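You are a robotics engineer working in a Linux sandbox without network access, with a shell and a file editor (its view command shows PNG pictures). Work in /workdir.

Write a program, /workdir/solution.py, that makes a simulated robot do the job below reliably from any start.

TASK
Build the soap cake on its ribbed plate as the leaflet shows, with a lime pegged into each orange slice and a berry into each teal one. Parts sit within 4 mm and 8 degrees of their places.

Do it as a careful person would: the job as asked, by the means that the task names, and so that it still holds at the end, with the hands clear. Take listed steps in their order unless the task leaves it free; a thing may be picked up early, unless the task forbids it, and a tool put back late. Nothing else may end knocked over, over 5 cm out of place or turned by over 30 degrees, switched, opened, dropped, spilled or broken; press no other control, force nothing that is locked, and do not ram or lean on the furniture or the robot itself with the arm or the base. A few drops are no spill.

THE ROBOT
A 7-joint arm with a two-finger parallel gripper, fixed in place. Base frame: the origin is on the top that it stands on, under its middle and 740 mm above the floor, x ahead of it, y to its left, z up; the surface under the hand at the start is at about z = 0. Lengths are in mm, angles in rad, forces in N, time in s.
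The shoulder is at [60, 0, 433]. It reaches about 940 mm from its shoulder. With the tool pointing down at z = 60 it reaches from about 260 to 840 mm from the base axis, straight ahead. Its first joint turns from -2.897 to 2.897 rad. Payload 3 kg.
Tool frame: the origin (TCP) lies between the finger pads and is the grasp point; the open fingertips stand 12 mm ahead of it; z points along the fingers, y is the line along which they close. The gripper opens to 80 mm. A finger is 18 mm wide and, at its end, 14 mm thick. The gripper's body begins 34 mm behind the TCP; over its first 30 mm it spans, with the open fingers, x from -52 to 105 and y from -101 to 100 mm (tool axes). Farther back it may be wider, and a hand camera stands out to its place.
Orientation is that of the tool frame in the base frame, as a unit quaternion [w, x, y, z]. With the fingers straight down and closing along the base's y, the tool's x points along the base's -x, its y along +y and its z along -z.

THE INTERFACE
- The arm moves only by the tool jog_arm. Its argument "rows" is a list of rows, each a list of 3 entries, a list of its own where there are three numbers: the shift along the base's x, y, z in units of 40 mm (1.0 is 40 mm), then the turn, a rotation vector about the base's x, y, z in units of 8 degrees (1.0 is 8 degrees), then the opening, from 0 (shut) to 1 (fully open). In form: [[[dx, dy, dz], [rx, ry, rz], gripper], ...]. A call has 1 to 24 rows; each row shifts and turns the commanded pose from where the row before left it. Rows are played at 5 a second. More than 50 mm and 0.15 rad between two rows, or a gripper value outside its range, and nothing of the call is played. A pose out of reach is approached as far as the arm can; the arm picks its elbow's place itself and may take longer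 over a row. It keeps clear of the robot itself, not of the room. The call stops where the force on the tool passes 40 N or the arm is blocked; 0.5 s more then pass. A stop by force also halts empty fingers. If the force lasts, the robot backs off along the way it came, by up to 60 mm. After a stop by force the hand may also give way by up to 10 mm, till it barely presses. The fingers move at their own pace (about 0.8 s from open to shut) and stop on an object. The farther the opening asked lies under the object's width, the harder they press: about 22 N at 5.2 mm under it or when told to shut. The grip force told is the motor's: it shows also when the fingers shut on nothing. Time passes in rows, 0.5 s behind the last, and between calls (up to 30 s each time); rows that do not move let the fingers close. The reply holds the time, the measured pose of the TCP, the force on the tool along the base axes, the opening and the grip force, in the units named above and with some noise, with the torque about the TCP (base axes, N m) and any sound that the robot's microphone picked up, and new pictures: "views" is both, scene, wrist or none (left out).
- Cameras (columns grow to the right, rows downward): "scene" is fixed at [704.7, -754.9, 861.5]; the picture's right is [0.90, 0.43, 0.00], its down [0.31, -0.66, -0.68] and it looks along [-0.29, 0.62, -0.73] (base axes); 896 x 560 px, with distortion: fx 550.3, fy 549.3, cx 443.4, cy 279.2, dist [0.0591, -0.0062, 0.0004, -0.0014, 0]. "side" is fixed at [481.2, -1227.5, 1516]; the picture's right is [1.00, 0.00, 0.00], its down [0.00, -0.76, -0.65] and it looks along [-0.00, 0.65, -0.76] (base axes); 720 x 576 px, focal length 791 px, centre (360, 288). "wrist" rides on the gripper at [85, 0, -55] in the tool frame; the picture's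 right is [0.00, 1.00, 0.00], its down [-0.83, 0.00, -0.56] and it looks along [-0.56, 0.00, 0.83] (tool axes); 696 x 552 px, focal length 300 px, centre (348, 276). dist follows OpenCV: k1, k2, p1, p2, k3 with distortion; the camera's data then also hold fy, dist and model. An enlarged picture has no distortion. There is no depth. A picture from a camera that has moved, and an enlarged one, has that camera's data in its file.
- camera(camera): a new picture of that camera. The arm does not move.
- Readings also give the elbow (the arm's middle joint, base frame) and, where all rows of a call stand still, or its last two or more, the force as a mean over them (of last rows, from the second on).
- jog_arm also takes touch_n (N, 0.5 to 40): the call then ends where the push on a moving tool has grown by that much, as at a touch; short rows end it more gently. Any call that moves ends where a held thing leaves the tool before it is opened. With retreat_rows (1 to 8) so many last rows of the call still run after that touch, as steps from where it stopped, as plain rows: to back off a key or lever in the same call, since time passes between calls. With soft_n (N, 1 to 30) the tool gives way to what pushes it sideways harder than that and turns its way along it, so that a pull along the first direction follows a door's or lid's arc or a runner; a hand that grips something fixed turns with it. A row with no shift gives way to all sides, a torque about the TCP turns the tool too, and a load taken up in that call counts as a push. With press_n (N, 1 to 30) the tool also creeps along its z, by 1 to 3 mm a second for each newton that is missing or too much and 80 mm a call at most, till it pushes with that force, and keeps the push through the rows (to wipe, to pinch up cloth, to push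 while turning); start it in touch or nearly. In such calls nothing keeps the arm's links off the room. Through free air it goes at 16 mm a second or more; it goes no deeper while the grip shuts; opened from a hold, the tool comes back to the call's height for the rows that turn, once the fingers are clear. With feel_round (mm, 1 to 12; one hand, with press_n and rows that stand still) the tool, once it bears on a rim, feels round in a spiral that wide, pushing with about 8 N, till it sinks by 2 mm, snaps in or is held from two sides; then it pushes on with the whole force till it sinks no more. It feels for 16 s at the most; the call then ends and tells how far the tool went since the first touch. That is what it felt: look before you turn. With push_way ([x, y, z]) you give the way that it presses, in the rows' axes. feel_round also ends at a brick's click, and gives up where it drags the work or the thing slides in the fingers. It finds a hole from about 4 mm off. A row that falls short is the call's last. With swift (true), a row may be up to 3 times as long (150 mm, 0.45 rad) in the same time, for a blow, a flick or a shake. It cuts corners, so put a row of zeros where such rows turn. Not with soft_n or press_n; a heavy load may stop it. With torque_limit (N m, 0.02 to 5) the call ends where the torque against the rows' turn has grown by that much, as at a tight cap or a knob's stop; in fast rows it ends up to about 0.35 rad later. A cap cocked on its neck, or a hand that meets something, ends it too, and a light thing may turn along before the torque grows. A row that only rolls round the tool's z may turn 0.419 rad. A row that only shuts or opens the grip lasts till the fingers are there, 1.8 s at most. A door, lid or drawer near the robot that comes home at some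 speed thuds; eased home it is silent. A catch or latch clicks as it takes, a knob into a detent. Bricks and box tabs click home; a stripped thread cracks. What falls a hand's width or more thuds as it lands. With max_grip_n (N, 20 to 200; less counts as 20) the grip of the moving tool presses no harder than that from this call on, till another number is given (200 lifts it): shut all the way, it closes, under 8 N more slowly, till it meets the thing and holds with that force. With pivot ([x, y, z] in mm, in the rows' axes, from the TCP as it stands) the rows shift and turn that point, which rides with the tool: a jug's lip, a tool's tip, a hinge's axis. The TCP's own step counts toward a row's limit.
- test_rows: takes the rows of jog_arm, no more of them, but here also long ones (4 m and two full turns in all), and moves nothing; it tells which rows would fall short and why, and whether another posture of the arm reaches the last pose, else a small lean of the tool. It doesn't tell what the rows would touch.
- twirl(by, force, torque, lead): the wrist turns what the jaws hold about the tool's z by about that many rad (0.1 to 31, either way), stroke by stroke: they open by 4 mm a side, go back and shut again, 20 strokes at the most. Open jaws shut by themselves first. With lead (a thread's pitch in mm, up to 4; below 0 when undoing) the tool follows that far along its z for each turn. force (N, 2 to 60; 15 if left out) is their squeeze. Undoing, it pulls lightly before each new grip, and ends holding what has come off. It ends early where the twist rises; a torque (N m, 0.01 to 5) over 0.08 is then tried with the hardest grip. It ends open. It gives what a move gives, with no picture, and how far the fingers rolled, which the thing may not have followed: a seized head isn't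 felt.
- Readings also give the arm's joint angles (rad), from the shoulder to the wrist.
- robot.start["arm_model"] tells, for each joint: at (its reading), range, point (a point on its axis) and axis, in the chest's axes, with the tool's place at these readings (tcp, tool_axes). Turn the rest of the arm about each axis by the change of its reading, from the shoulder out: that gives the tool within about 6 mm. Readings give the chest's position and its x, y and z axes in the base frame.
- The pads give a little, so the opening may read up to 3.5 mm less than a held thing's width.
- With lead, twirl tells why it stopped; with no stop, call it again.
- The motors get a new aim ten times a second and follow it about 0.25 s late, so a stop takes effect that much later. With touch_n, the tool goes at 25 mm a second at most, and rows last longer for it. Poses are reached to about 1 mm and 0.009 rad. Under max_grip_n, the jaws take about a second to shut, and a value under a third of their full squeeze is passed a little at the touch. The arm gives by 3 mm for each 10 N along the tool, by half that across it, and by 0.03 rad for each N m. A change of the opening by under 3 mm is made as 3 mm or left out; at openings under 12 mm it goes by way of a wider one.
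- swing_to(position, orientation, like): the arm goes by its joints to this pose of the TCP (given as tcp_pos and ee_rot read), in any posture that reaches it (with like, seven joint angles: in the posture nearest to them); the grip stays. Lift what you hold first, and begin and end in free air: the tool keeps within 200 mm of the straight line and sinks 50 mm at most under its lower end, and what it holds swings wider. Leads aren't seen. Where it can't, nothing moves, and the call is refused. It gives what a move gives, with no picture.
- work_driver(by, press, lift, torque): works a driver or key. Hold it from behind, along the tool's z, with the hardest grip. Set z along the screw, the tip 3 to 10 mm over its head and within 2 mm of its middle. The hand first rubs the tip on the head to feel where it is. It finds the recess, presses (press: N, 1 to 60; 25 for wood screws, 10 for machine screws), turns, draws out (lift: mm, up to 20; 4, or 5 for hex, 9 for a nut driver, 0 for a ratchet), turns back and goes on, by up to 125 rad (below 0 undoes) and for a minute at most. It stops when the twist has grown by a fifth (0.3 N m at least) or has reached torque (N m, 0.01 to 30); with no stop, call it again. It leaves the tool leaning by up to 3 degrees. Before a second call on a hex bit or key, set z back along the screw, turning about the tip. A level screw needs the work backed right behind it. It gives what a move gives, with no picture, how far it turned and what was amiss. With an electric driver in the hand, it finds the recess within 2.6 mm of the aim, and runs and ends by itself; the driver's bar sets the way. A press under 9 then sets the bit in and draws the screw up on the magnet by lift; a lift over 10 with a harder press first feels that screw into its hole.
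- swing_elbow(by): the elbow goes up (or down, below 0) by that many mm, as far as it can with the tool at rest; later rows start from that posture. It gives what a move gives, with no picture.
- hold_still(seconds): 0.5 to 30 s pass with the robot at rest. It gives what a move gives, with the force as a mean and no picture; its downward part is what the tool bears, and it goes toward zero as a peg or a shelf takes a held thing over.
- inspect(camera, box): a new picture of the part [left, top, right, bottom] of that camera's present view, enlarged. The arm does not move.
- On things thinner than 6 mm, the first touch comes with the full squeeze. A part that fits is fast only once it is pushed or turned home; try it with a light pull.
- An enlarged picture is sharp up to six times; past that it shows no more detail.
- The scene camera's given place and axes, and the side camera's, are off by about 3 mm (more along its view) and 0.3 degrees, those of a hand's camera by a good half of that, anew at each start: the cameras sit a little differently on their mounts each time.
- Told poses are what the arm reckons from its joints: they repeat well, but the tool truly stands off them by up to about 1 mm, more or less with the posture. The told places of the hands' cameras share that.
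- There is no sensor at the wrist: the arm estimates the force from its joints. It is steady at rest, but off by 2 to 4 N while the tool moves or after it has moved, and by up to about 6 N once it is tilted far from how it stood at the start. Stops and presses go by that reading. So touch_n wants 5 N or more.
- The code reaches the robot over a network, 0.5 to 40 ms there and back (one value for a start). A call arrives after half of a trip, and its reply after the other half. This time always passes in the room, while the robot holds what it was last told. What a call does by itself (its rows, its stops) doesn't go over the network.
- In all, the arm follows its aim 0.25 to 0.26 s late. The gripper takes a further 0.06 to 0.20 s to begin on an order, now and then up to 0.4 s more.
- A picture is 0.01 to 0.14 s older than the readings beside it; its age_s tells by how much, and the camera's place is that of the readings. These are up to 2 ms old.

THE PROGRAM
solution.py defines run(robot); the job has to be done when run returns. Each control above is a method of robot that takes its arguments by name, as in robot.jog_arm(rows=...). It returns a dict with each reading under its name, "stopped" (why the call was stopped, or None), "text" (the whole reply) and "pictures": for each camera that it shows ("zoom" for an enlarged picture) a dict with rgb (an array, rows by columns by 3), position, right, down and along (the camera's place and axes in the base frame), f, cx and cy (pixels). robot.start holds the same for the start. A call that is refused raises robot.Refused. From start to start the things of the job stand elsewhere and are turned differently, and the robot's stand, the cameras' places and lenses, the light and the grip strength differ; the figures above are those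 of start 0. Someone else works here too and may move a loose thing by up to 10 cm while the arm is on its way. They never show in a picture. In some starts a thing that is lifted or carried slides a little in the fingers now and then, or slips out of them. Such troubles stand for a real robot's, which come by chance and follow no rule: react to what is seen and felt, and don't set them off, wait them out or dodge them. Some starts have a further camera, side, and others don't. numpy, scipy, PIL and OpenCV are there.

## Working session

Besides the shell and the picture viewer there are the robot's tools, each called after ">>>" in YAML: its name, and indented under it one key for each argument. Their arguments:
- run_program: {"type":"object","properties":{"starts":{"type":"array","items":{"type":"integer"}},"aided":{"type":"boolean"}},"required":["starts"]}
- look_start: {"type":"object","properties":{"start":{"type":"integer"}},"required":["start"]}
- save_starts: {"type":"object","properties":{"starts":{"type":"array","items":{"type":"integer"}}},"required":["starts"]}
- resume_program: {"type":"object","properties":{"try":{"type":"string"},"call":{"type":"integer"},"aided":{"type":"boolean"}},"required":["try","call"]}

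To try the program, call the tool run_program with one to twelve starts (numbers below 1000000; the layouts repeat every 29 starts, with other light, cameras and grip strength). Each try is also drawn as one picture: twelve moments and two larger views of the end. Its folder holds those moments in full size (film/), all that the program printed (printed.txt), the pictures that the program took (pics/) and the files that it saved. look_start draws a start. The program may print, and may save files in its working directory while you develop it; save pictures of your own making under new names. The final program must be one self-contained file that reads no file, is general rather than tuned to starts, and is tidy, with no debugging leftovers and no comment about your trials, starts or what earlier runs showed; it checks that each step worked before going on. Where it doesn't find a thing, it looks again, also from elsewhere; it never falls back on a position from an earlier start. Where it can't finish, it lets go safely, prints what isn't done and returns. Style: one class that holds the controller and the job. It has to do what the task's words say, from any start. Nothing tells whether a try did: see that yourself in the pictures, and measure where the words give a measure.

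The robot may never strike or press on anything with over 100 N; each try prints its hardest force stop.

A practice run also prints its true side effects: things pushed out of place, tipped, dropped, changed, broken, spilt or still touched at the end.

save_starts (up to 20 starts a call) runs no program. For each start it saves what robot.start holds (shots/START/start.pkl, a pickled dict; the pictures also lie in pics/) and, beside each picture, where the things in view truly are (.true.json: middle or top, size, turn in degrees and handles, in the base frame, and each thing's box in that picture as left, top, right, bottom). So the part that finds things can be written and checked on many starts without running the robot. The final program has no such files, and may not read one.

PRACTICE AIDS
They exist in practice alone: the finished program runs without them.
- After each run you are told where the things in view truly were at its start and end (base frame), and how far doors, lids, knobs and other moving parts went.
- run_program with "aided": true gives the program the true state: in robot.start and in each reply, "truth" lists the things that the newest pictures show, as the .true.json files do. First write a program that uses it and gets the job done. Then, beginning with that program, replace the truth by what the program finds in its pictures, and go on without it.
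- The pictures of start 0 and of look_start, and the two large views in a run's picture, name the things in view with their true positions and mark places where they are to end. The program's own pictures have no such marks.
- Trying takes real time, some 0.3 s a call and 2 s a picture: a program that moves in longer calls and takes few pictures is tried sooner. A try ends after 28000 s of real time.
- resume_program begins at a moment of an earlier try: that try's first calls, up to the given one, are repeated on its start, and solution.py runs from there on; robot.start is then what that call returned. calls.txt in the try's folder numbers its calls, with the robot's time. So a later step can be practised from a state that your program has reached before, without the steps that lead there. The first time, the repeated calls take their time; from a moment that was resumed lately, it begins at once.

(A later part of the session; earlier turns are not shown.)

```bash
cd /workdir && cat src/1_base.py src/3_plan.py
```

```text
"""Builds the soap cake: slices round the plate, the core in the middle, limes, berries and cream pegged on top.

The hand camera finds every part by fitting its known shape to coloured outlines. Grasps and moves are
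planned against a height map of the table. Lengths are in mm, angles in rad, poses are 4 x 4 matrices.
"""
from contextlib import suppress
from itertools import chain
from types import SimpleNamespace as Record

import cv2
import numpy as np
from scipy.optimize import least_squares
from scipy.spatial import ConvexHull
from scipy.spatial.transform import Rotation

X, Y, Z = np.eye(3)
DEG = np.pi / 180


# ---------------------------------------------------------------- geometry

def shift(vector):
    """Pose (or stack of poses) that only moves."""
    vector = np.asarray(vector, float)
    result = np.tile(np.eye(4), vector.shape[:-1] + (1, 1))
    result[..., :3, 3] = vector
    return result


def turn(axis, angle=1.0):
    """Pose (or stack of poses) that only turns."""
    vector = np.asarray(angle, float)[..., None] * axis
    result = np.tile(np.eye(4), vector.shape[:-1] + (1, 1))
    result[..., :3, :3] = Rotation.from_rotvec(vector.reshape(-1, 3)).as_matrix().reshape(vector.shape + (3,))
    return result


def frame(x, y, z, origin):
    result = shift(origin)
    u, _, v = np.linalg.svd(np.array([x, y, z], float).T)
    result[:3, :3] = u @ v
    return result


def carry(pose, points):
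    """Points given in a pose's axes, in the axes that the pose is given in."""
    points = np.asarray(points, float)
    if points.ndim == 1:
        return pose[..., :3, :3] @ points + pose[..., :3, 3]
    return points @ np.swapaxes(pose[..., :3, :3], -1, -2) + pose[..., None, :3, 3]


def turn_between(start, end):
    return Rotation.from_matrix(end[:3, :3] @ start[:3, :3].T).as_rotvec()


def tilt(pose):
    return np.arccos(np.clip(pose[..., 2, 2], -1, 1))


def length(vector):
    return np.linalg.norm(vector, axis=-1)


def unit(vector):
    return vector / (length(vector)[..., None] + 1e-12)


def steps(count):
    return np.arange(count) * 2 * np.pi / count


def ring(radius, z, count):
    return np.c_[radius * np.cos(steps(count)), radius * np.sin(steps(count)), np.full(count, z)]


def lathe(profile, count=24):
    return np.concatenate([ring(radius, z, count) for radius, z in profile])


def lattice(*axes):
    return np.stack(np.meshgrid(*axes, indexing="ij"), -1).reshape(-1, len(axes)).astype(float)


def skin(box, spacing):
    """Points on the faces of a box, given as its ranges along x, y and z."""
    points = lattice(*[np.linspace(low, high, int(np.ceil((high - low) / spacing)) + 1) for low, high in box])
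    return points[(np.isclose(points, points.min(0)) | np.isclose(points, points.max(0))).any(1)]


# ---------------------------------------------------------------- the things

MAT_SIZE, MAT_TOP = (836, 330), 9.0
BOARD_SIZE, BOARD_TOP = (210, 162), 25.0
PLATE_FLOOR, RIB_TOP = 25.0, 27.7
SLICE_HEIGHT, SLICE_RADIUS, SLICE_HOLE = 40.0, 56.0, 2.6
CORE_HEIGHT, CORE_RADIUS = 57.7, 27.15
PEG_LENGTH, HOLE_RADIUS = 12.0, 3.7
RECIPE = ("orange", "teal", "core", "lime", "berry", "cream")
SLICES, TOPPINGS, ROUND = ("orange", "teal"), ("lime", "berry", "cream"), ("core", "berry", "cream")


def slice_shape():
    angles = np.linspace(-1, 1, 9) * np.arcsin(29.5 / 80.5)
    rim = np.r_[[[-26.4, -10.05], [-26.4, 10.05]], np.c_[80.5 * np.cos(angles) - 54.25, 80.5 * np.sin(angles)]]
    return [np.concatenate([np.c_[rim, np.full(len(rim), z)] for z in (0.2, SLICE_HEIGHT - 0.2)])]


def lime_shape():
    a = np.linspace(0, np.pi, 21)
    faces = [np.c_[side * (0.1 + 6.35 * np.sin(a) ** 1.16), 23.05 * np.cos(a), 12.6 + height * np.sin(a)]
             for side, height in ((-1, 19.05), (0, 19.65), (1, 19.05))]
    return [np.concatenate(faces), lathe([(7.2, 12.4), (7.2, 14.3)], 16), peg_shape(2.75)]


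def peg_shape(radius):
    return lathe([(radius - 0.8, 0.1), (radius, 1.3), (radius, 13)], 12)


# A shape is a list of convex pieces. Its origin is under its middle; a slice's x points to its wide end.
SHAPES = {
    "orange": slice_shape(),
    "teal": slice_shape(),
    "core": [lathe([(CORE_RADIUS, 0.2), (CORE_RADIUS, CORE_HEIGHT - 0.2)], 48)],
    "lime": lime_shape(),
    "berry": [lathe([(4.7, 11.6), (7.4, 13.1), (9.6, 15.6), (9.9, 19.6), (9.9, 24.1), (9.2, 28.1), (5.5, 33.1)]),
              peg_shape(2.5)],
    "cream": [lathe([(13.3, 12), (15.3, 14), (16.5, 17), (16.4, 21), (12.7, 29), (0.5, 43)]), peg_shape(2.7)],
    "plate": [lathe([(93.8, 27.1), (93.8, 29.3)], 64)],
}
CORNERS = {kind: np.concatenate(pieces) for kind, pieces in SHAPES.items()}
MIDDLE = {kind: (points.min(0) + points.max(0)) / 2 for kind, points in CORNERS.items()}
REACH = {kind: length(CORNERS[kind] - MIDDLE[kind]).max() for kind in SHAPES}
HOLES = {"orange": (SLICE_HOLE, 0, SLICE_HEIGHT), "teal": (SLICE_HOLE, 0, SLICE_HEIGHT), "core": (0, 0, CORE_HEIGHT)}
# The ways in which a kind can rest on a flat top, upright first.
SLICE_RESTS = [np.eye(4), turn(Y, 90 * DEG), turn(Y, -90 * DEG), turn(X, 90 * DEG) @ turn(Z, 22.5 * DEG)]
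RESTS = {
    "orange": SLICE_RESTS,
    "teal": SLICE_RESTS,
    "core": [np.eye(4), turn(Y, 90 * DEG)],
    "lime": [np.eye(4), turn(Y, 94 * DEG) @ turn(Z, 4 * DEG), turn(Y, 125 * DEG), turn(Y, np.pi)],
    "berry": [np.eye(4), turn(Y, 65 * DEG), turn(Y, 90 * DEG), turn(Y, np.pi)],
    "cream": [np.eye(4), turn(Y, 48 * DEG), turn(Y, 128 * DEG)],
}
# Hue from and to (degrees), saturation from and to, least brightness; after white balance.
COLOURS = {
    "orange": (24, 42, 0.57, 1.1, 0.12),
    "teal": (158, 186, 0.36, 1.1, 0.07),
    "core": (325, 372, 0.17, 0.46, 0.2),
    "lime": (88, 148, 0.27, 1.1, 0.1),
    "berry": (335, 370, 0.47, 1.1, 0.08),
    "cream": (15, 75, 0.08, 0.34, 0.15),
    "wood": (24, 44, 0.24, 0.57, 0.2),
    "plate": (0, 360, -1, 0.15, 0.5),
}


def middle(kind, pose):
    return carry(pose, MIDDLE[kind])


def turned_in_place(kind, pose, vector):
    return shift(middle(kind, pose)) @ turn(vector) @ shift(-middle(kind, pose)) @ pose


def besides(things, others):
    return [thing for thing in things if all(thing is not other for other in others)]


def distance_between(kind, one, other):
    """The farthest that any point of a part moves from one pose to the other."""
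    return length(carry(one, CORNERS[kind]) - carry(other, CORNERS[kind])).max()


# ---------------------------------------------------------------- the robot

SHOULDER = np.array([60.0, 0, 433])
# The joints' ranges, cut down so that the arm does not lean far back, fold right up or flip its wrist.
LIMITS = np.array([[-2.862, 2.862], [-0.95, 1.727], [-2.862, 2.862], [0.105, 3.0],
                   [-2.25, 2.25], [-0.575, 3.124], [-3.647, 2.076]])
# The robot stands on a slab that overhangs its foot.
STAND_BOXES = np.array([((-197, 148), (-128, 215), (65, 98)), ((-182, 133), (-113, 200), (0, 65))])
COLUMN_RADIUS, BODY_GAP, FINGER_BODY_GAP = 93, 5, 11
PAD_MIDDLE, PAD_REACH = 3.5 * Z, (6.7, 9.8)
# Boxes in the tool frame; a finger's y counts from its pad's face.
FINGER_BOXES = (((-9, 9), (0, 14), (-5, 12)), ((-10, 10), (3, 20), (-13, -5)), ((-10.5, 10.5), (7, 26), (-34, -13)))
BODY_BOXES = (((-19, 19), (-102, 102), (-50, -34)), ((-27, 27), (-102, 102), (-105, -50)),
              ((-52, -20), (-16, 16), (-80, -42)), ((76, 108), (-13, 13), (-79, -46)),
              ((25, 80), (-8, 8), (-98, -64)), ((-42, 42), (-88, 105), (-160, -105)))
WRIST_BALLS = (((0, 0, 0), 62), ((0, 75, 0), 55), ((0, -75, 0), 55), ((-88, 0, 0), 58), ((-88, 0, 50), 50))
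FINGER_SKIN = np.concatenate([skin(box, 4.5) for box in FINGER_BOXES])
BODY_SKIN = np.concatenate([skin(box, 14) for box in BODY_BOXES])
BOWL = lathe([(np.cos(a), -np.sin(a)) for a in np.arange(0, 91, 15) * DEG], 20)


def finger_points(opening, stride=1):
    one = FINGER_SKIN[::stride] + Y * np.asarray(opening)[..., None, None] / 2
    return np.concatenate([one, one * [1, -1, 1]], -2)


def upright_axes(tool):
    """Axes with z up and y along the line on which the fingers close."""
    return frame(np.cross(tool[:3, 1], Z), tool[:3, 1], Z, (0, 0, 0))


def hand_points(width, load):
    """The hand and the points of its load, in the tool frame."""
    return np.concatenate([BODY_SKIN, finger_points(width, 3), np.reshape(load, (-1, 3))])


def arm_frames(joints):
    """The frames of the elbow, the wrist and the tool at these joint angles."""
    q = np.moveaxis(np.asarray(joints, float), -1, 0)
    elbow = shift(SHOULDER) @ turn(Z, q[0]) @ turn(Y, q[1]) @ turn(Z, q[2]) @ shift([82.5, 0, 316]) @ turn(Y, q[3])
    wrist = elbow @ shift([-82.5, 0, 384]) @ turn(Z, q[4]) @ turn(Y, q[5])
    return elbow, wrist, wrist @ shift([-88, 0, 207]) @ turn(Z, q[6])


def arm_points(joints):
    """The undersides of balls that wrap the forearm and the wrist."""
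    elbow, wrist, _ = arm_frames(joints)
    balls = [(carry(wrist, centre), radius) for centre, radius in WRIST_BALLS]
    balls += [(carry(elbow, (-82.5, 0, z)), 85) for z in (60, 170, 280)]
    return np.concatenate([centre[..., None, :] + radius * BOWL for centre, radius in balls], -2)


def column_distance(points):
    return np.hypot(length(points[..., :2] - SHOULDER[:2]), np.maximum(points[..., 2] - SHOULDER[2], 0))


def body_room(points):
    """How far, up to 40 mm, the nearest of the points (the last axis but one) lies from the robot's own body."""
    room, near = np.full(points.shape[:-1], 40.0), points[..., 0] < SHOULDER[0] + COLUMN_RADIUS + 40
    points = points[near]
    room[near] = np.min([np.where(points[:, 2] > STAND_BOXES[0, 2, 1], column_distance(points) - COLUMN_RADIUS, 40)]
                        + [length(points - np.clip(points, *box.T)) for box in STAND_BOXES], 0)
    return np.minimum(room.min(-1), 40)


def hand_body_room(tools, opening, stride=1):
    """How much farther the hand stays from the robot's own body than it has to."""
    return np.minimum(body_room(carry(tools, finger_points(opening, stride))) - FINGER_BODY_GAP,
                      body_room(carry(tools, BODY_SKIN[::2 * stride - 1])) - BODY_GAP)


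def postures(tool):
    """Joint angles that reach a tool pose, for many settings of the last joint."""
    q7 = np.linspace(LIMITS[6, 0], LIMITS[6, 1], 300)
    wrist = tool @ turn(Z, -q7) @ shift([88, 0, -207])
    span = np.einsum("nji,nj->ni", wrist[:, :3, :3], wrist[:, :3, 3] - SHOULDER)
    upper, lower = np.hypot(82.5, 316), np.hypot(82.5, 384)
    bend = ((span ** 2).sum(1) - upper ** 2 - lower ** 2) / (2 * upper * lower)
    q4 = np.arccos(np.clip(bend, -1, 1)) + np.arctan2(82.5, 316) + np.arctan2(82.5, 384)
    across, along = 82.5 * np.cos(q4) - 316 * np.sin(q4) - 82.5, 82.5 * np.sin(q4) + 316 * np.cos(q4) + 384
    sine = -span[:, 1] / across
    valid = (np.abs(bend) < 0.9995) & (np.abs(sine) < 1)
    if not valid.any():
        return np.empty((0, 7))
    q5 = np.arcsin(sine[valid])
    q5, twice = np.r_[q5, np.copysign(np.pi, q5) - q5], np.tile(np.flatnonzero(valid), 2)
    q7, wrist, span, q4, across, along = (a[twice] for a in (q7, wrist, span, q4, across, along))
    q6 = np.arctan2(across * np.cos(q5), along) - np.arctan2(span[:, 0], span[:, 2])
    q6 = (q6 + 1.8) % (2 * np.pi) - 1.8
    top = wrist @ turn(Y, -q6) @ turn(Z, -q5) @ turn(Y, -q4)
    found = np.concatenate([np.c_[np.arctan2(side * top[:, 1, 2], side * top[:, 0, 2]), side * tilt(top),
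                                  np.arctan2(side * top[:, 2, 1], -side * top[:, 2, 0]), q4, q5, q6, q7]
                            for side in (1, -1)])
    return found[((found > LIMITS[:, 0] + 0.04) & (found < LIMITS[:, 1] - 0.04)).all(1)]


def awkwardness(joints):
    """Low for postures with the elbow up, the wrist straight and every joint away from its limits."""
    room = np.minimum(joints - LIMITS[:, 0], LIMITS[:, 1] - joints)
    return (0.5 * joints[..., 2] ** 2 + 0.15 * joints[..., 4] ** 2 + 20 * (np.maximum(0, 0.3 - room) ** 2).sum(-1)
            + 8 * np.maximum(0, 0.9 - joints[..., 3]) ** 2 + 4 * np.maximum(0, np.abs(joints[..., 4]) - 1.35))


def blank_ground(centre, level):
    """A flat height map, a cell to the mm."""
    return Record(origin=np.round(centre[:2]) - 750, height=np.full((1500, 1500), level, np.float32), grown={})


def with_parts(ground, parts):
    """A copy of a height map with these parts on it."""
    ground = Record(origin=ground.origin, height=ground.height.copy(), grown={})
    for part in parts:
        for piece in SHAPES[part.kind]:
            paint(ground, carry(part.pose, piece))
    return ground


def slab(size, top):
    return lattice((-size[0] / 2, size[0] / 2), (-size[1] / 2, size[1] / 2), (0, top))


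def leaflet_pieces(views):
    """The leaflet's plane (positive in front), and pieces that wrap it and bar the wall behind it."""
    points = find_leaflet(views)
    if len(points) < 25:
        raise RuntimeError("the leaflet is not to be seen")
    centre = points.mean(0)
    normal = np.linalg.svd(points - centre, full_matrices=False)[2][2]
    normal = normal * np.sign(normal[2])
    across, front = unit(np.cross(Z, normal)), unit(normal * [1, 1, 0])
    slope = normal[2] / (normal @ front)
    foot = frame(front, across, Z, centre * [1, 1, 0] + front * slope * centre[2])
    low, high = np.percentile((points - centre) @ across, (0.5, 99.5))
    offsets, contrast = np.arange(high - LEAFLET_HALF + 15, low + LEAFLET_HALF - 15), 0
    for view in views:
        for side in (1, -1):
            edge = lattice([0], offsets + side * LEAFLET_HALF, np.arange(20, 220, 5))
            edge[:, 0] = -slope * edge[:, 2]
            inner, outer = (project(view, carry(foot, edge + Y * side * step))[0] for step in (-4, 4))
            pixels = np.array([inner, outer])
            shown = (in_picture(view, pixels) * sample(uncovered(view), pixels)).min(0)
            contrast -= (np.clip(np.diff(sample(brightness(view), pixels), axis=0)[0], -0.2, 0.2) * shown)
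    foot = foot @ shift(Y * offsets[contrast.reshape(len(offsets), -1).sum(1).argmax()] if len(offsets) else 0 * Y)
    back = -slope * LEAFLET_TOP
    sheet = [[x, y, z] for x, z in ((3, 0), (back + 3, LEAFLET_TOP), (back - 30, LEAFLET_TOP), (back - 30, 0))
             for y in (-LEAFLET_HALF - 6, LEAFLET_HALF + 6)]
    wall = lattice((back - 260, back - 60), (-900, 900), (0, 900))
    return np.r_[normal, -normal @ centre], [carry(foot, sheet), carry(foot, wall)]


def in_sight(ground, place, eye):
    """Whether nothing but the thing at a place stands between it and an eye."""
    ray = place + np.arange(45, 250, 3)[:, None] * unit(eye - place)
    return min(headroom(ground, ray, 1), body_room(ray)) > 8


def worth_a_view(spot, eye, ground):
    way = unit(eye - spot.place)
    return (length(eye - spot.place) < 480 and way[2] > 0.5 and len(spot.views) < 4 and in_sight(ground, spot.place, eye)
            and all(way @ unit(view.camera[:3, 3] - spot.place) < np.cos(14 * DEG) for view in spot.views))


def well_seen(spot):
    ways = np.array([unit(view.camera[:3, 3] - spot.place) for view in spot.views])
    return len(ways) > 2 and (ways @ ways.T).min() < np.cos(30 * DEG)


# ---------------------------------------------------------------- planning

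GRIP_FORCE = 25
LEAFLET_HALF, LEAFLET_TOP = 210, 275
TRAVEL_FLOOR, TRAVEL_GAP, TRAVEL_MARGIN = 75.0, 14.0, 12
FINGER_GAP, HOVER, TABLE_DROP, PEG_DROP = 1.0, 48.0, 3.0, 9.0
# By how much a part may lean when it is let go: lying on the mat, and with its peg in a hole.
TABLE_GIVE, PEG_GIVE = 21 * DEG, 15 * DEG
# The cake keeps the hand from what lies this near to its middle.
CAKE_SHADOW = 170
# To swivel a lime the fingers close to a gap, in which it keeps some play.
SWIVEL_GAP, SWIVEL_PLAY = 14.5, 13 * DEG
SLANTS = (0, 0.25, 0.6, 1.2)
TOUCH_FORCE, EMPTY_WIDTH = 8, 4
MOST_IDLE_STEPS = 30
# Offsets at which a part is tried in its seat: slices and the core, then toppings.
NUDGES = ([(0, 0), (0.8, 1.0), (0.8, -1.0), (-1.0, 0), (0.5, 0)],
          [(0, 0), (2, 0), (-2, 0), (0, 2), (0, -2), (4, 0), (-4, 0)])


def cake_slots(plate):
    """The eighteen places of the cake; a topping's place is the hole of its base."""
    slots = [Record(kind=SLICES[index % 2], base=None,
                    pose=plate @ turn(Z, angle) @ shift([SLICE_RADIUS, 0, PLATE_FLOOR]))
             for index, angle in enumerate(steps(8))]
    slots.append(Record(kind="core", base=None, pose=plate @ shift(Z * PLATE_FLOOR)))
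    topping = {"orange": "lime", "teal": "berry", "core": "cream"}
    return slots + [Record(kind=topping[base.kind], base=base,
                           pose=base.pose @ shift(HOLES[base.kind] - Z * PEG_LENGTH) @ turn(Z, np.pi / 2))
                    for base in slots]


def best_posture(ground, tool, near, stickiness=0.03):
    """An easy posture for a tool pose, like a given one, that keeps the arm off the height map; or None."""
    options = postures(tool)
    order = np.argsort(awkwardness(options) + stickiness * ((options - near) ** 2).sum(1))
    if len(options):
        options = options[order[np.unique((np.linspace(0, 1, 30) ** 1.5 * (len(order) - 1)).astype(int))]]
        arm = arm_points(options)
        clear = (headroom(ground, arm, TRAVEL_MARGIN) > 8) & (body_room(arm) > BODY_GAP)
        if clear.any():
            return options[clear.argmax()]
    return None


def way_is_clear(ground, start, goal, points):
    """Whether a swing keeps hand, load and arm over the height map; its ends may be tighter than its middle."""
    joints = np.linspace(start, goal, int(np.abs(goal - start).max() / 0.03) + 7)
    points, arm = carry(arm_frames(joints)[2], points), arm_points(joints)
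    room = np.min([headroom(ground, points, TRAVEL_MARGIN), headroom(ground, arm, TRAVEL_MARGIN) + 10,
                   body_room(points) - BODY_GAP, body_room(arm) - BODY_GAP], 0)
    return room.min() > min(4, room[0] - 2, room[-1] - 2)


def clear_way(ground, start, goal, points):
    """A list of postures that leads clear from one to another, straight or by way of raised ones; or None."""
    def raised(joints, z):
        tool = arm_frames(joints)[2]
        lifted = best_posture(ground, shift(Z * max(z - tool[2, 3], 0)) @ tool, joints, 3.0)
        return joints if lifted is None else lifted

    def homed(joints):
        place = arm_frames(joints)[2][:3, 3] - SHOULDER
        return np.array([np.arctan2(place[1], place[0]), -0.2, 0, 2.4, 0, 0.94, joints[6]])

    def candidates():
        yield [goal]
        for z in (200, 300, 400):
            ends = [raised(start, z), raised(goal, z)]
            yield from ([ends[0], goal], [ends[1], goal], ends + [goal])
        yield [raised(start, 300), homed(start), homed(goal), raised(goal, 300), goal]

    for way in candidates():
        if all(way_is_clear(ground, a, b, points) for a, b in zip([start] + way, way)):
            return way
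    return None
```

```bash
cd /workdir && cat src/4_grasp.py
```

```text
# ---------------------------------------------------------------- planning grasps

def farthest(points, axis):
    """The spot of a shape that lies farthest out along an axis."""
    along = points @ axis
    return points[along > along.max() - 0.3].mean(0)


def pinch(centre, axis, width, cost):
    """A way to pinch a part: the two spots that the pads touch, the line along which they close, and a cost."""
    axis = unit(np.array(axis))
    return centre + np.outer((-0.5, 0.5), width * axis), axis, cost


def lime_pinches():
    """By the faces, from tip to tip, or from the peg's end to the rind; a lime that lies flat is not quite level."""
    body, _, peg = SHAPES["lime"]
    faces = ((0, 29.5, 0), (9, 28, 1.5), (-9, 28, 1.5), (0, 32.5, 3), (8, 31, 4), (-8, 31, 4))
    lines = [pinch((0, y, z), X, 12.9 - abs(y) / 18, cost) for y, z, cost in faces]
    for axis in unit(lattice((0, 0.07, -0.07), [1], (0, 0.2, -0.2, 0.4, -0.4))):
        lines.append((np.array([farthest(body, -axis), farthest(body, axis)]), axis, 1 + 6 * abs(axis[1] * axis[2])))
    for axis in unit(lattice((0, 0.1, -0.1), (0, 0.27, -0.27, 0.58, -0.58, 1, -1), [1])):
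        lines.append((np.array([farthest(peg, -axis), farthest(body, axis)]), axis, 1 + 3 * axis[1] ** 2))
    return lines


def pinches(kind):
    if kind == "lime":
        return lime_pinches()
    if kind in SLICES:
        lines = [((0, 0), X, 52.7, 0), ((20.7, 0), Y, 59, 1),
                 ((10.3, 4.3), (0.382, 0.924, 0), 54.5, 0.6), ((10.3, -4.3), (0.382, -0.924, 0), 54.5, 0.6)]
        levels = ((24.5, 0), (31, 0.2), (34.5, 0.5), (12, 0.6))
        return [pinch((*place, z), axis, width, cost + extra) for place, axis, width, cost in lines
                for z, extra in levels] + [pinch((4, 0, 20), Z, 39.6, 0.3)]
    heights, width = {"core": ((51.7, 29), 54.3), "berry": ((22.5,), 19.8), "cream": ((19,), 32)}[kind]
    lines = [pinch((0, 0, z), axis, width, 0) for z in heights for axis in ring(1, 0, 20)[:10]]
    if kind == "berry":
        lines += [pinch((0, 0, 22.5), axis, 21, 2.5) for rise in (0.35, 0.7) for axis in ring(1, rise, 16)]
        lines.append(pinch((0, 0, 16.5), Z, 33, 1.5))
    return lines


def grasp_table(kind, lines):
    """Grasps along lines, from every side and with various spots of the pads: the part's poses in the tool frame,
    the widths and the costs."""
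    spots = lattice((-5, -2.5, 0, 2.5, 5), [0], (0, 3.5, 6, 8 if kind == "lime" else 9))
    spots = spots[(spots[:, 2] > 7) | (spots[:, 0] % 5 == 0)]
    turns = turn(Y, steps(144 if kind == "lime" else 48))[:, None] @ shift(-spots)
    holds, widths, costs = [], [], []
    for ends, axis, cost in lines:
        along = unit(np.cross(np.cross(axis, X if abs(axis[2]) > 0.7 else -Z), axis))
        tools = frame(np.cross(axis, along), axis, along, ends.mean(0)) @ turns
        options = np.linalg.inv([tools, tools @ turn(Z, np.pi)]).reshape(-1, 4, 4)
        options = options[(np.abs(carry(options, ends)[..., ::2]) < PAD_REACH).all((1, 2))]
        holds.append(options)
        widths.append(np.full(len(options), (ends[1] - ends[0]) @ axis))
        costs.append(cost + (length(carry(options, ends.mean(0)) - PAD_MIDDLE) / 7) ** 2)
    holds, widths, costs = map(np.concatenate, (holds, widths, costs))
    clear_of_body = (holds[:, 2, :3] @ CORNERS[kind].T).min(1) + holds[:, 2, 3] > -28
    return holds[clear_of_body], widths[clear_of_body], costs[clear_of_body]


GRASPS = {kind: grasp_table(kind, pinches(kind)) for kind in RECIPE}


def hand_room(ground, tools, opening, margin, stride=1):
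    """How far the hand could sink before it came too near to the height map or to the robot's own body."""
    fingers, body = carry(tools, finger_points(opening, stride)), carry(tools, BODY_SKIN[::2 * stride - 1])
    room = np.minimum(headroom(ground, fingers, margin), headroom(ground, body, margin + 5) - 1) - FINGER_GAP
    return np.minimum(room, hand_body_room(tools, opening, stride))


def lean_cost(tools):
    """Grows as the hand leans, most where one finger or the camera gets low."""
    lean, slant, camera_dip = np.pi - tilt(tools), np.abs(tools[..., 2, 1]), np.maximum(-tools[..., 2, 0], 0)
    cost = (lean / (45 * DEG)) ** 2 + (slant / 0.3) ** 2 + 0.6 * camera_dip
    return np.where((lean < 82 * DEG) & (slant < 0.43), cost, np.inf)


def drop_cost(height):
    """Grows with the height over its goal at which a part is let go."""
    height = np.maximum(height, 0)
    return 0.1 * height + (height / 6) ** 2


def rough_costs(maps, tools, widths, drop):
    """Quick costs of hand poses, infinite for those that are plainly blocked or out of reach."""
    span = carry(tools, -207 * Z) - SHOULDER
    axial = (span * tools[:, :3, 2]).sum(1)
    stretch = np.hypot(axial, np.sqrt(length(span) ** 2 - axial ** 2) - 88)
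    facing = (unit(span * [1, 1, 0]) * tools[:, :3, 0]).sum(1)
    costs = lean_cost(tools) + (np.maximum(stretch - 675, 0) / 22) ** 2 + 0.05 * (1 + facing)
    costs[stretch > 714] = np.inf
    misgivings = sum(np.maximum(4 - length(carry(tools, 40 * np.eye(3)) - carry(failed, 40 * np.eye(3))).max(1) / 5, 0)
                     for failed in maps.failed)
    costs += np.where(misgivings < 7, misgivings, np.inf)
    hopeful = np.flatnonzero(np.isfinite(costs))
    for first in range(0, len(hopeful), 2000):
        batch = hopeful[first:first + 2000]
        room = hand_room(maps.low, tools[batch], np.broadcast_to(widths, costs.shape)[batch] + 6, 1, 7)
        costs[batch[room < -drop]] = np.inf
    return costs


def ways_out(maps, tool, opening, load, up, slants):
    """Clear shifts from a pose to a hover over it: along the way up, then slanting away from the robot."""
    points = hand_points(opening, load)
    lift = max(HOVER, TRAVEL_GAP - headroom(maps.high, carry(tool, points), TRAVEL_MARGIN))
    aside = unit(np.cross(tool[:3, 1], Z))
    for slant in slants:
        way = lift * (up + slant * aside * np.sign(aside @ (tool[:3, 3] - SHOULDER)))
        tools = shift(np.linspace(0.01, 1, 12)[:, None] * way) @ tool
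        path = carry(tools[1:], points)
        if hand_body_room(tools, opening).min() < 0 or body_room(path).min() < BODY_GAP:
            continue
        if not way[:2].any() or (headroom(maps.low, path, 2).min() > FINGER_GAP
                                 and headroom(maps.high, path[-1], TRAVEL_MARGIN) > 4):
            yield way


def approach(maps, tool, width, load, drop=0, free=False):
    """How the hand comes down to a pose, or to within a drop of it: plumb or, if free to, aslant. None if it cannot."""
    # Fingers that close along a slope need a wider opening to pass a part on a plumb way.
    plumb_gap = 5 + 2 * (12 - load[:, 2].min()) * abs(tool[2, 1] / tool[2, 2])
    options = []
    for cost, margin, gap in ((0, 7, 26), (0.15, 6, 14), (0.5, 4, 10), (1.0, 2, 8), (2.0, 1, 6)):
        opening = min(width + gap, 80)
        raised = max(-hand_room(maps.low, tool, np.array([width, opening]), margin).min(), 0)
        if raised <= drop and (free or opening - width >= plumb_gap):
            options.append((cost + drop_cost(raised), opening, raised))
    if not options:
        return None
    cost, opening, raised = min(options)
    tool = shift(Z * raised) @ tool
    joints = best_posture(maps.low, tool, maps.near)
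    if joints is None:
        return None
    up = Z if opening - width >= plumb_gap else (Z - tool[2, 1] * tool[:3, 1]) / (1 - tool[2, 1] ** 2)
    for way in ways_out(maps, tool, opening, load, up, SLANTS if free else (0,)):
        hover = best_posture(maps.high, shift(way) @ tool, joints, 3.0)
        if hover is not None and np.abs(hover - joints).max() < 0.7:
            return Record(tool=tool, opening=opening, raised=raised, way=way, hover=hover,
                          cost=cost + 0.5 * awkwardness(joints) + length(way[:2]) / way[2])
    return None


def make_goals(poses, drop, give=0.0, floor=-np.inf):
    """Poses for a part, the height and the lean at which it may be let go, and the level of a top under the fingers."""
    return Record(poses=poses, drop=drop, give=give, floor=floor)


def tippings(goals):
    """The angles by which a part may be off its goal about the pinch line when it is let go, and their costs."""
    shares = np.linspace(-1, 1, 7) if goals.give else np.zeros(1)
    return shares * goals.give, 2 * shares ** 2


def delivery_options(maps, kind, hold, width, goals):
    """The most promising poses in which a held part could be let go, each with a quick cost."""
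    angles, extras = tippings(goals)
    poses = goals.poses @ turn(hold[1, :3], angles)[:, None]
    lowest = (poses[..., 2, :3] @ CORNERS[kind].T).min(-1)
    poses = (shift((lowest[len(angles) // 2] - lowest)[..., None] * Z) @ poses).reshape(-1, 4, 4)
    costs = rough_costs(maps, poses @ np.linalg.inv(hold), width, goals.drop) + np.repeat(extras, len(goals.poses))
    return [(poses[index], costs[index]) for index in np.argsort(costs)[:24] if np.isfinite(costs[index])]


def best_delivery(maps, kind, hold, width, goals, options=None):
    """The cheapest approach that brings a held part to one of the goals, or None."""
    best = None
    for pose, cost in options or delivery_options(maps, kind, hold, width, goals):
        if best and cost > best.cost - 0.1:
            break
        option = approach(maps, pose @ np.linalg.inv(hold), width, carry(hold, CORNERS[kind]), goals.drop)
        if option and (best is None or option.cost + cost < best.cost):
            best = Record(**{**vars(option), "cost": option.cost + cost}, goal=pose)
    return best


def best_pick(maps, kind, pose, goals):
    """The cheapest approach to a part with a grasp that can also bring it to one of the goals, or None."""
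    if not len(goals.poses):
        return None
    holds, widths, costs = GRASPS[kind]
    tools, (angles, extras) = pose @ np.linalg.inv(holds), tippings(goals)
    ends = goals.poses[0] @ turn(holds[:, 1, :3], angles[:, None]) @ np.linalg.inv(holds)
    raised = goals.floor + FINGER_GAP - ends[..., 2, 3] + np.abs(ends[..., 2, :3]) @ (9, 0, 12)
    later = np.where(raised <= goals.drop, lean_cost(ends) + drop_cost(raised) + extras[:, None], np.inf).min(0)
    usable = np.isfinite(later + lean_cost(tools))
    holds, widths, tools, later = holds[usable], widths[usable], tools[usable], later[usable]
    costs = costs[usable] + rough_costs(maps, tools, widths, 0)
    best, patience = None, 400
    for index in np.argsort(costs + later)[:np.isfinite(costs).sum()]:
        if patience < 0 or best and costs[index] + later[index] > best.cost - 0.3:
            break
        roomy = hand_room(maps.low, tools[index], widths[index] + 6, 1) >= 0
        options = roomy and delivery_options(maps, kind, holds[index], widths[index], goals)
        pick = options and approach(maps, tools[index], widths[index], carry(holds[index], CORNERS[kind]), free=True)
        delivery = pick and best_delivery(maps, kind, holds[index], widths[index], goals, options)
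        patience -= (1 if options else 0.1) * (10 if best else 1)
        if delivery and (best is None or costs[index] + pick.cost + delivery.cost < best.cost):
            best = Record(**{**vars(pick), "cost": costs[index] + pick.cost + delivery.cost},
                          hold=holds[index], width=widths[index], goals=goals, delivery=delivery)
    return best


def best_swivel(maps, pose, angle):
    """The cheapest approach from which a closing finger sweeps one end of a standing lime round by an angle, or None."""
    angle += np.sign(angle) * SWIVEL_PLAY
    width = 46 * abs(np.sin(angle)) + 4
    lines = [(np.array([(-width / 2, side * end * np.cos(angle), z), (width / 2, side * end, z)]), X, z / 3)
             for end, z in ((19, 20), (17.5, 23), (16, 25), (14, 27)) for side in (1, -1)]
    holds, _, costs = grasp_table("lime", lines)
    tools = pose @ turn(Z, angle) @ np.linalg.inv(holds)
    costs = costs + rough_costs(maps, tools, width, 0)
    for index in np.argsort(costs)[:min(np.isfinite(costs).sum(), 300)]:
        hold = np.linalg.inv(tools[index]) @ pose
        swivel = approach(maps, tools[index], width, carry(hold, CORNERS["lime"]), free=True)
        if swivel and hand_room(maps.low, tools[index], SWIVEL_GAP, 1) >= 0:
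            return Record(**vars(swivel), hold=hold, delivery=None)
    return None


def free_spots(maps):
    """A few places on the mat, within easy reach, away from the cake and with the most room round them."""
    level = maps.low.height[::5, ::5]
    places = maps.low.origin + 5 * np.moveaxis(np.indices(level.shape), 0, -1)
    flat, room = (5 * cv2.distanceTransform(mask.astype(np.uint8), cv2.DIST_L2, 5)
                  for mask in (level == MAT_TOP, level <= MAT_TOP))
    score = np.minimum(room, 130) - 0.5 * np.maximum(np.abs(length(places - SHOULDER[:2]) - 470) - 100, 0)
    score[(flat < 42) | (length(places - maps.plate[:2, 3]) < CAKE_SHADOW + 15)] = -np.inf
    spots = []
    while len(spots) < 3 and np.isfinite(score.max()):
        spots.append(np.r_[places.reshape(-1, 2)[score.argmax()], MAT_TOP])
        score[length(places - spots[-1][:2]) < 70] = -np.inf
    return np.array(spots).reshape(-1, 3)


def resting_goals(kind, rest, spots, give=0.0):
    """Goals for a part that is to rest in a given way on one of the spots, with several headings."""
    lying = rest @ shift(-MIDDLE[kind])
    lying = shift(-Z * carry(lying, CORNERS[kind])[:, 2].min()) @ lying
    poses = (shift(spots)[:, None] @ turn(Z, steps(8)) @ lying).reshape(-1, 4, 4)
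    return make_goals(poses, TABLE_DROP, give)


def table_goals(maps, kind, most_tilt):
    """Goals for laying a part on the mat, the most upright first; a lying one may be let go at a lean."""
    spots = free_spots(maps)
    for rest in RESTS[kind]:
        for roll in steps(10 if kind in ROUND and tilt(rest) > 0 else 2 if kind == "lime" else 1):
            if tilt(rest) < most_tilt:
                yield resting_goals(kind, rest @ turn(Z, roll), spots, TABLE_GIVE * (abs(rest[0, 2]) > 0.5))


def variants(kind, pose):
    """The poses in which a part looks the same as in the given one."""
    return pose @ turn(Z, steps(36 if kind in ROUND else 2 if kind == "lime" else 1))


def sits_in(part, slot):
    return (part.kind == slot.kind and length(middle(part.kind, part.pose) - middle(slot.kind, slot.pose)) < 3
            and tilt(part.pose) < 6 * DEG
            and (variants(slot.kind, slot.pose)[:, :3, 0] @ part.pose[:3, 0]).max() > np.cos(6 * DEG))


def is_vacant(ground, slot):
    body = SHAPES[slot.kind][0]
    inner = np.concatenate([body * [share, share, 1] for share in (0.1, 0.35, 0.6, 0.8)])
    return headroom(ground, carry(slot.pose, inner), 0) > -6
```

```bash
cd /workdir && cat src/5_robot.py
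```

```text
# ---------------------------------------------------------------- the controller

class CakeBuilder:
    """Drives the arm and does the job. A RuntimeError is a setback: the step is given up and planned anew."""

    def __init__(self, robot):
        self.robot, self.reading = robot, robot.start
        self.command = 80.0
        self.gains, self.correction = 1.0, np.eye(4)
        self.mount = np.linalg.inv(self.tool) @ make_view(robot.start["pictures"]["wrist"]).told
        self.plate = self.mat = self.leaflet = self.furniture = self.load = None
        self.parts, self.slots, self.failed = [], [], []
        self.searches, self.unsure = 0, False

    # ------------------------------------------------------------ moving

    @property
    def tool(self):
        w, x, y, z = self.reading["ee_rot"]
        return frame(*Rotation.from_quat([x, y, z, w]).as_matrix().T, self.reading["tcp_pos"])

    @property
    def joints(self):
        return np.array(self.reading["joint angles"])

    def rest(self, seconds=0.5):
        self.reading = self.robot.hold_still(seconds=seconds)

        self.command = float(np.clip(opening, 0, 80))
        self.reading = self.robot.jog_arm(rows=[[[0, 0, 0], [0, 0, 0], self.command / 80]], max_grip_n=GRIP_FORCE)

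    def rows_to(self, goal, step):
        move, twist = goal[:3, 3] - self.tool[:3, 3], turn_between(self.tool, goal)
        count = int(np.ceil(max(length(move) / step, length(twist) / 0.1, 1)))
        return [[(move / count / 40).tolist(), (twist / count / (8 * DEG)).tolist(), self.command / 80]] * count

    def glide(self, goal, step=30.0, **guard):
        """Moves straight to a pose by so many mm a row. False if the move was stopped on the way."""
        rows = self.rows_to(goal, step)
        for first in range(0, len(rows), 24):
            self.reading = self.robot.jog_arm(rows=rows[first:first + 24], **guard)
            if self.reading["stopped"]:
                return False
        return True

    def swing(self, joints):
        """Goes to a posture in short stretches, so that the arm keeps to the way that was checked."""
        count = int(np.ceil(max((np.abs(joints - self.joints) / [1, 1, 1, 1, 1.3, 1.3, 2]).max(), 0.1)))
        for stretch in np.linspace(self.joints, joints, 4 * count + 1)[1:].reshape(count, 4, 7):
            tools = arm_frames(stretch)[2]
            x, y, z, w = Rotation.from_matrix(tools[-1, :3, :3]).as_quat()
            try:
                self.reading = self.robot.swing_to(position=tools[-1, :3, 3].tolist(), orientation=[w, x, y, z],
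                                                   like=stretch[-1].tolist())
            except self.robot.Refused:
                all(self.glide(tool) for tool in tools)
            if self.reading["stopped"]:
                raise RuntimeError(self.reading["stopped"])
            if length((self.tool - tools[-1])[:3, 3]) > 10 or length(turn_between(self.tool, tools[-1])) > 0.1:
                raise RuntimeError("the arm falls short of its way")

    def ground(self, without=()):
        """Height map of the furniture and the known parts."""
        return with_parts(self.furniture, besides(self.parts, without))

    def airspace(self):
        """Height map that the travelling arm stays over: it also clears the stand and parts not yet found."""
        ground = self.ground()
        np.maximum(ground.height, TRAVEL_FLOOR, out=ground.height)
        paint(ground, lattice(*STAND_BOXES[0]))
        return ground

    def carried_points(self):
        return hand_points(self.reading["width"], carry(self.load.hold, CORNERS[self.load.kind]) if self.load else [])

    def travel(self, joints):
        """Rises clear of everything on the table, then swings to a posture by a way that stays clear."""
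        ground, points = self.airspace(), self.carried_points()
        lift = TRAVEL_GAP - headroom(ground, carry(self.tool, points), TRAVEL_MARGIN)
        if lift > 3 and not self.glide(shift(Z * min(lift, 300)) @ self.tool) and self.load:
            raise RuntimeError(self.reading["stopped"])
        way = clear_way(ground, self.joints, joints, points)
        if way is None:
            raise RuntimeError("no clear way for the arm")
        for waypoint in way:
            self.swing(waypoint)

    # ------------------------------------------------------------ looking

    def view_of(self, reply, name):
        view = make_view(reply["pictures"][name], self.gains)
        view.camera, view.tool = view.told @ self.correction, view.told @ np.linalg.inv(self.mount)
        view.opening = self.reading["width"]
        return view

    def look(self):
        return self.view_of(self.robot.camera(camera="wrist"), "wrist")

    def zoom(self, place, half):
        """An enlarged view of so many mm round a place, or None if the place is out of the picture."""
        wrist = self.robot.start["pictures"]["wrist"]
        size = np.array(wrist["rgb"].shape[1::-1])
        local = carry(np.linalg.inv(self.tool @ self.mount @ self.correction), place)
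        pixel = local[:2] / max(local[2], 1) * wrist["f"] + [wrist["cx"], wrist["cy"]]
        if (pixel < 12).any() or (pixel > size - 12).any():
            return None
        reach = np.clip(wrist["f"] * half * length(local) / local[2] ** 2 / size[1], 1 / 12, 1 / 2) * size
        pixel = np.clip(pixel, reach, size - reach)
        box = np.r_[pixel - reach, pixel + reach].astype(int).tolist()
        return self.view_of(self.robot.inspect(camera="wrist", box=box), "zoom")

    def tour(self, target, count, distance, elevations=(45, 60, 75), spread=0.7):
        """Brings the camera to rest at up to count places round a target, spread apart, yielding at each."""
        ground, sight = self.airspace(), self.ground()
        azimuth, elevation, lean = lattice(steps(16), np.array(elevations) * DEG, (-0.3, 0, 0.3)).T
        cameras = (shift(target) @ turn(Z, azimuth) @ turn(Y, np.pi / 2 - elevation) @ shift(Z * distance)
                   @ turn(Y, -lean) @ turn(X, np.pi) @ turn(Z, np.pi / 2))
        tools, ways = cameras @ np.linalg.inv(self.mount), unit(cameras[:, :3, 3] - target)
        costs = 0.5 * (np.pi - tilt(tools)) + 0.3 * np.abs(lean)
        costs += [0 if in_sight(sight, target, eye) else 3 for eye in cameras[:, :3, 3]]
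        costs[headroom(ground, carry(tools, self.carried_points()[::3]), TRAVEL_MARGIN) < 2 * TRAVEL_GAP] = np.inf
        apart, failures = np.full(len(tools), spread), 0
        while count and failures < 4:
            turning = np.arccos(np.clip(((tools[:, :3, :3] * self.tool[:3, :3]).sum((1, 2)) - 1) / 2, -1, 1))
            total = costs - 3 * apart + 0.1 * turning + length(tools[:, :3, 3] - self.tool[:3, 3]) / 2000
            best = total.argmin()
            if not np.isfinite(total[best]):
                return
            costs[best], joints = np.inf, best_posture(ground, tools[best], self.joints)
            if joints is None or awkwardness(joints) > 2.5:
                continue
            try:
                self.travel(joints)
            except RuntimeError:
                failures += 1
                continue
            self.rest()
            yield
            apart, count = np.minimum(apart, np.arccos(np.clip(ways @ ways[best], -1, 1))), count - 1

    # ------------------------------------------------------------ surveying the table

    def locate_plate(self):
        """The plate's rough place, from the fixed cameras and the hand's, which looks round if need be."""
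        views = [make_view(picture) for picture in self.robot.start["pictures"].values()]
        self.furniture = blank_ground((0, 0), LEAFLET_TOP)
        centre = find_plate(views)
        for bearing in (0, 1, -1, 2, -2):
            if centre is None:
                for _ in self.tour(carry(turn(Z, bearing), 420 * X), 1, 480, (80,)):
                    centre = find_plate(views + [self.look()])
        if centre is None:
            raise RuntimeError("the plate is not to be seen")
        return centre

    def survey(self):
        """Finds the furniture, calibrates the hand camera on the plate and lays out the cake's places."""
        centre = self.locate_plate()
        wide, close = [], []
        for _ in self.tour(centre + Z * RIB_TOP, 4, 460, (68, 75), 0.6):
            wide.append(self.look())
            close.append(self.zoom(centre + Z * RIB_TOP, 130))
        centre = find_plate(wide) if len(wide) > 1 else None
        if centre is None:
            raise RuntimeError("the hand camera does not find the plate")
        self.gains = 205 / plate_colour(close, centre)
        for view in wide + close:
            view.image = np.minimum(view.image * self.gains, 255).astype(np.uint8)
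        self.correction, centre = calibrate(close, centre)
        self.map_furniture(wide, centre)
        close += [self.zoom(centre + Z * RIB_TOP, 110) for _ in self.tour(centre + Z * RIB_TOP, 3, 230, (55, 70), 1.1)]
        self.correction, centre = calibrate(close, centre)
        self.map_furniture(wide, centre)
        heading = rib_heading(close, centre)
        along_mat = np.arctan2(self.mat[1, 0], self.mat[0, 0])
        self.plate = shift(centre) @ turn(Z, heading + np.pi / 4 * np.round((along_mat - heading) / (np.pi / 4)))
        self.slots = cake_slots(self.plate)
        self.study(self.new_spots(wide, 0))

    def map_furniture(self, views, centre):
        """Puts the mat, the board, the plate, the leaflet and the wall behind it on the height map."""
        for view in views:
            view.camera = view.told @ self.correction
        dark = top_view(views, [-brightness(view) for view in views], centre, 560, 2, MAT_TOP)
        self.mat = find_rectangle(dark, MAT_SIZE, centre, 72)
        wood = top_view(views, [colour_mask(view, "wood") for view in views], centre, 560, 2, BOARD_TOP)
        on_mat = (np.abs(carry(np.linalg.inv(self.mat), wood.plane)[..., :2]) < np.array(MAT_SIZE) / 2).all(-1)
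        thickest = cv2.GaussianBlur(wood.value * on_mat, (0, 0), 25).argmax()
        board = find_rectangle(wood, BOARD_SIZE, wood.plane.reshape(-1, 3)[thickest] * [1, 1, 0], 48)
        self.leaflet, sheet = leaflet_pieces(views)
        self.furniture = blank_ground(centre, 0)
        for piece in sheet + [carry(self.mat, slab(MAT_SIZE, MAT_TOP)), carry(board, slab(BOARD_SIZE, BOARD_TOP))]:
            paint(self.furniture, piece)
        paint(self.furniture, centre + SHAPES["plate"][0])

    def known(self, kind):
        return [part for part in self.parts if part.kind == kind]

    def missing(self, kind):
        return sum(slot.kind == kind for slot in self.slots) - len(self.known(kind))

    def forget(self, part):
        self.parts = besides(self.parts, [part])

    def new_spots(self, views, spare):
        """Patches of the missing parts' colours that no known part accounts for."""
        spots = []
        for kind in filter(self.missing, RECIPE):
            places = find_spots([blanked(view, self.known(kind)) for view in views], kind, self.plate[:3, 3])
            places = [place for place in places if length(place - SHOULDER) < 1000 and self.leaflet @ [*place, 1] > 4]
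            spots += [Record(kind=kind, place=place, views=[]) for place in places[:self.missing(kind) + spare]]
        return spots

    def study(self, spots):
        """Takes enlarged views of spots from several sides and adds the parts recognised there."""
        pending = list(spots)
        while pending:
            first = min(pending, key=lambda spot: sum(min(length(spot.place - s.place), 250) for s in pending))
            sight = self.ground()
            for _ in self.tour(first.place, 3, 300):
                eye = (self.tool @ self.mount)[:3, 3]
                for spot in pending:
                    if spot is first or worth_a_view(spot, eye, sight):
                        view = self.zoom(spot.place, REACH[spot.kind] + 25)
                        if view and not behind_hand(view, spot.place + skin([(-15, 15)] * 3, 15)).any():
                            spot.views.append(view)
            pending = [spot for spot in pending if spot is not first and not well_seen(spot)]
        for spot in spots:
            if len(spot.views) > 1 and self.missing(spot.kind):
                views = [blanked(view, self.known(spot.kind)) for view in spot.views]
                pose, support = recognise(views, spot.kind, spot.place)
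                if support > 0.45:
                    self.parts.append(Record(kind=spot.kind, pose=pose))

    def search(self, place):
        """Looks round a place, from three sides, for the parts that are missing."""
        elevations = ((62, 76), (48, 62), (70, 85))[self.searches % 3]
        self.searches += 1
        views = [self.look() for _ in self.tour(place * [1, 1, 0] + 25 * Z, 3, 400, elevations, 0.6)]
        if len(views) > 1:
            self.study(self.new_spots(views, 1))
```

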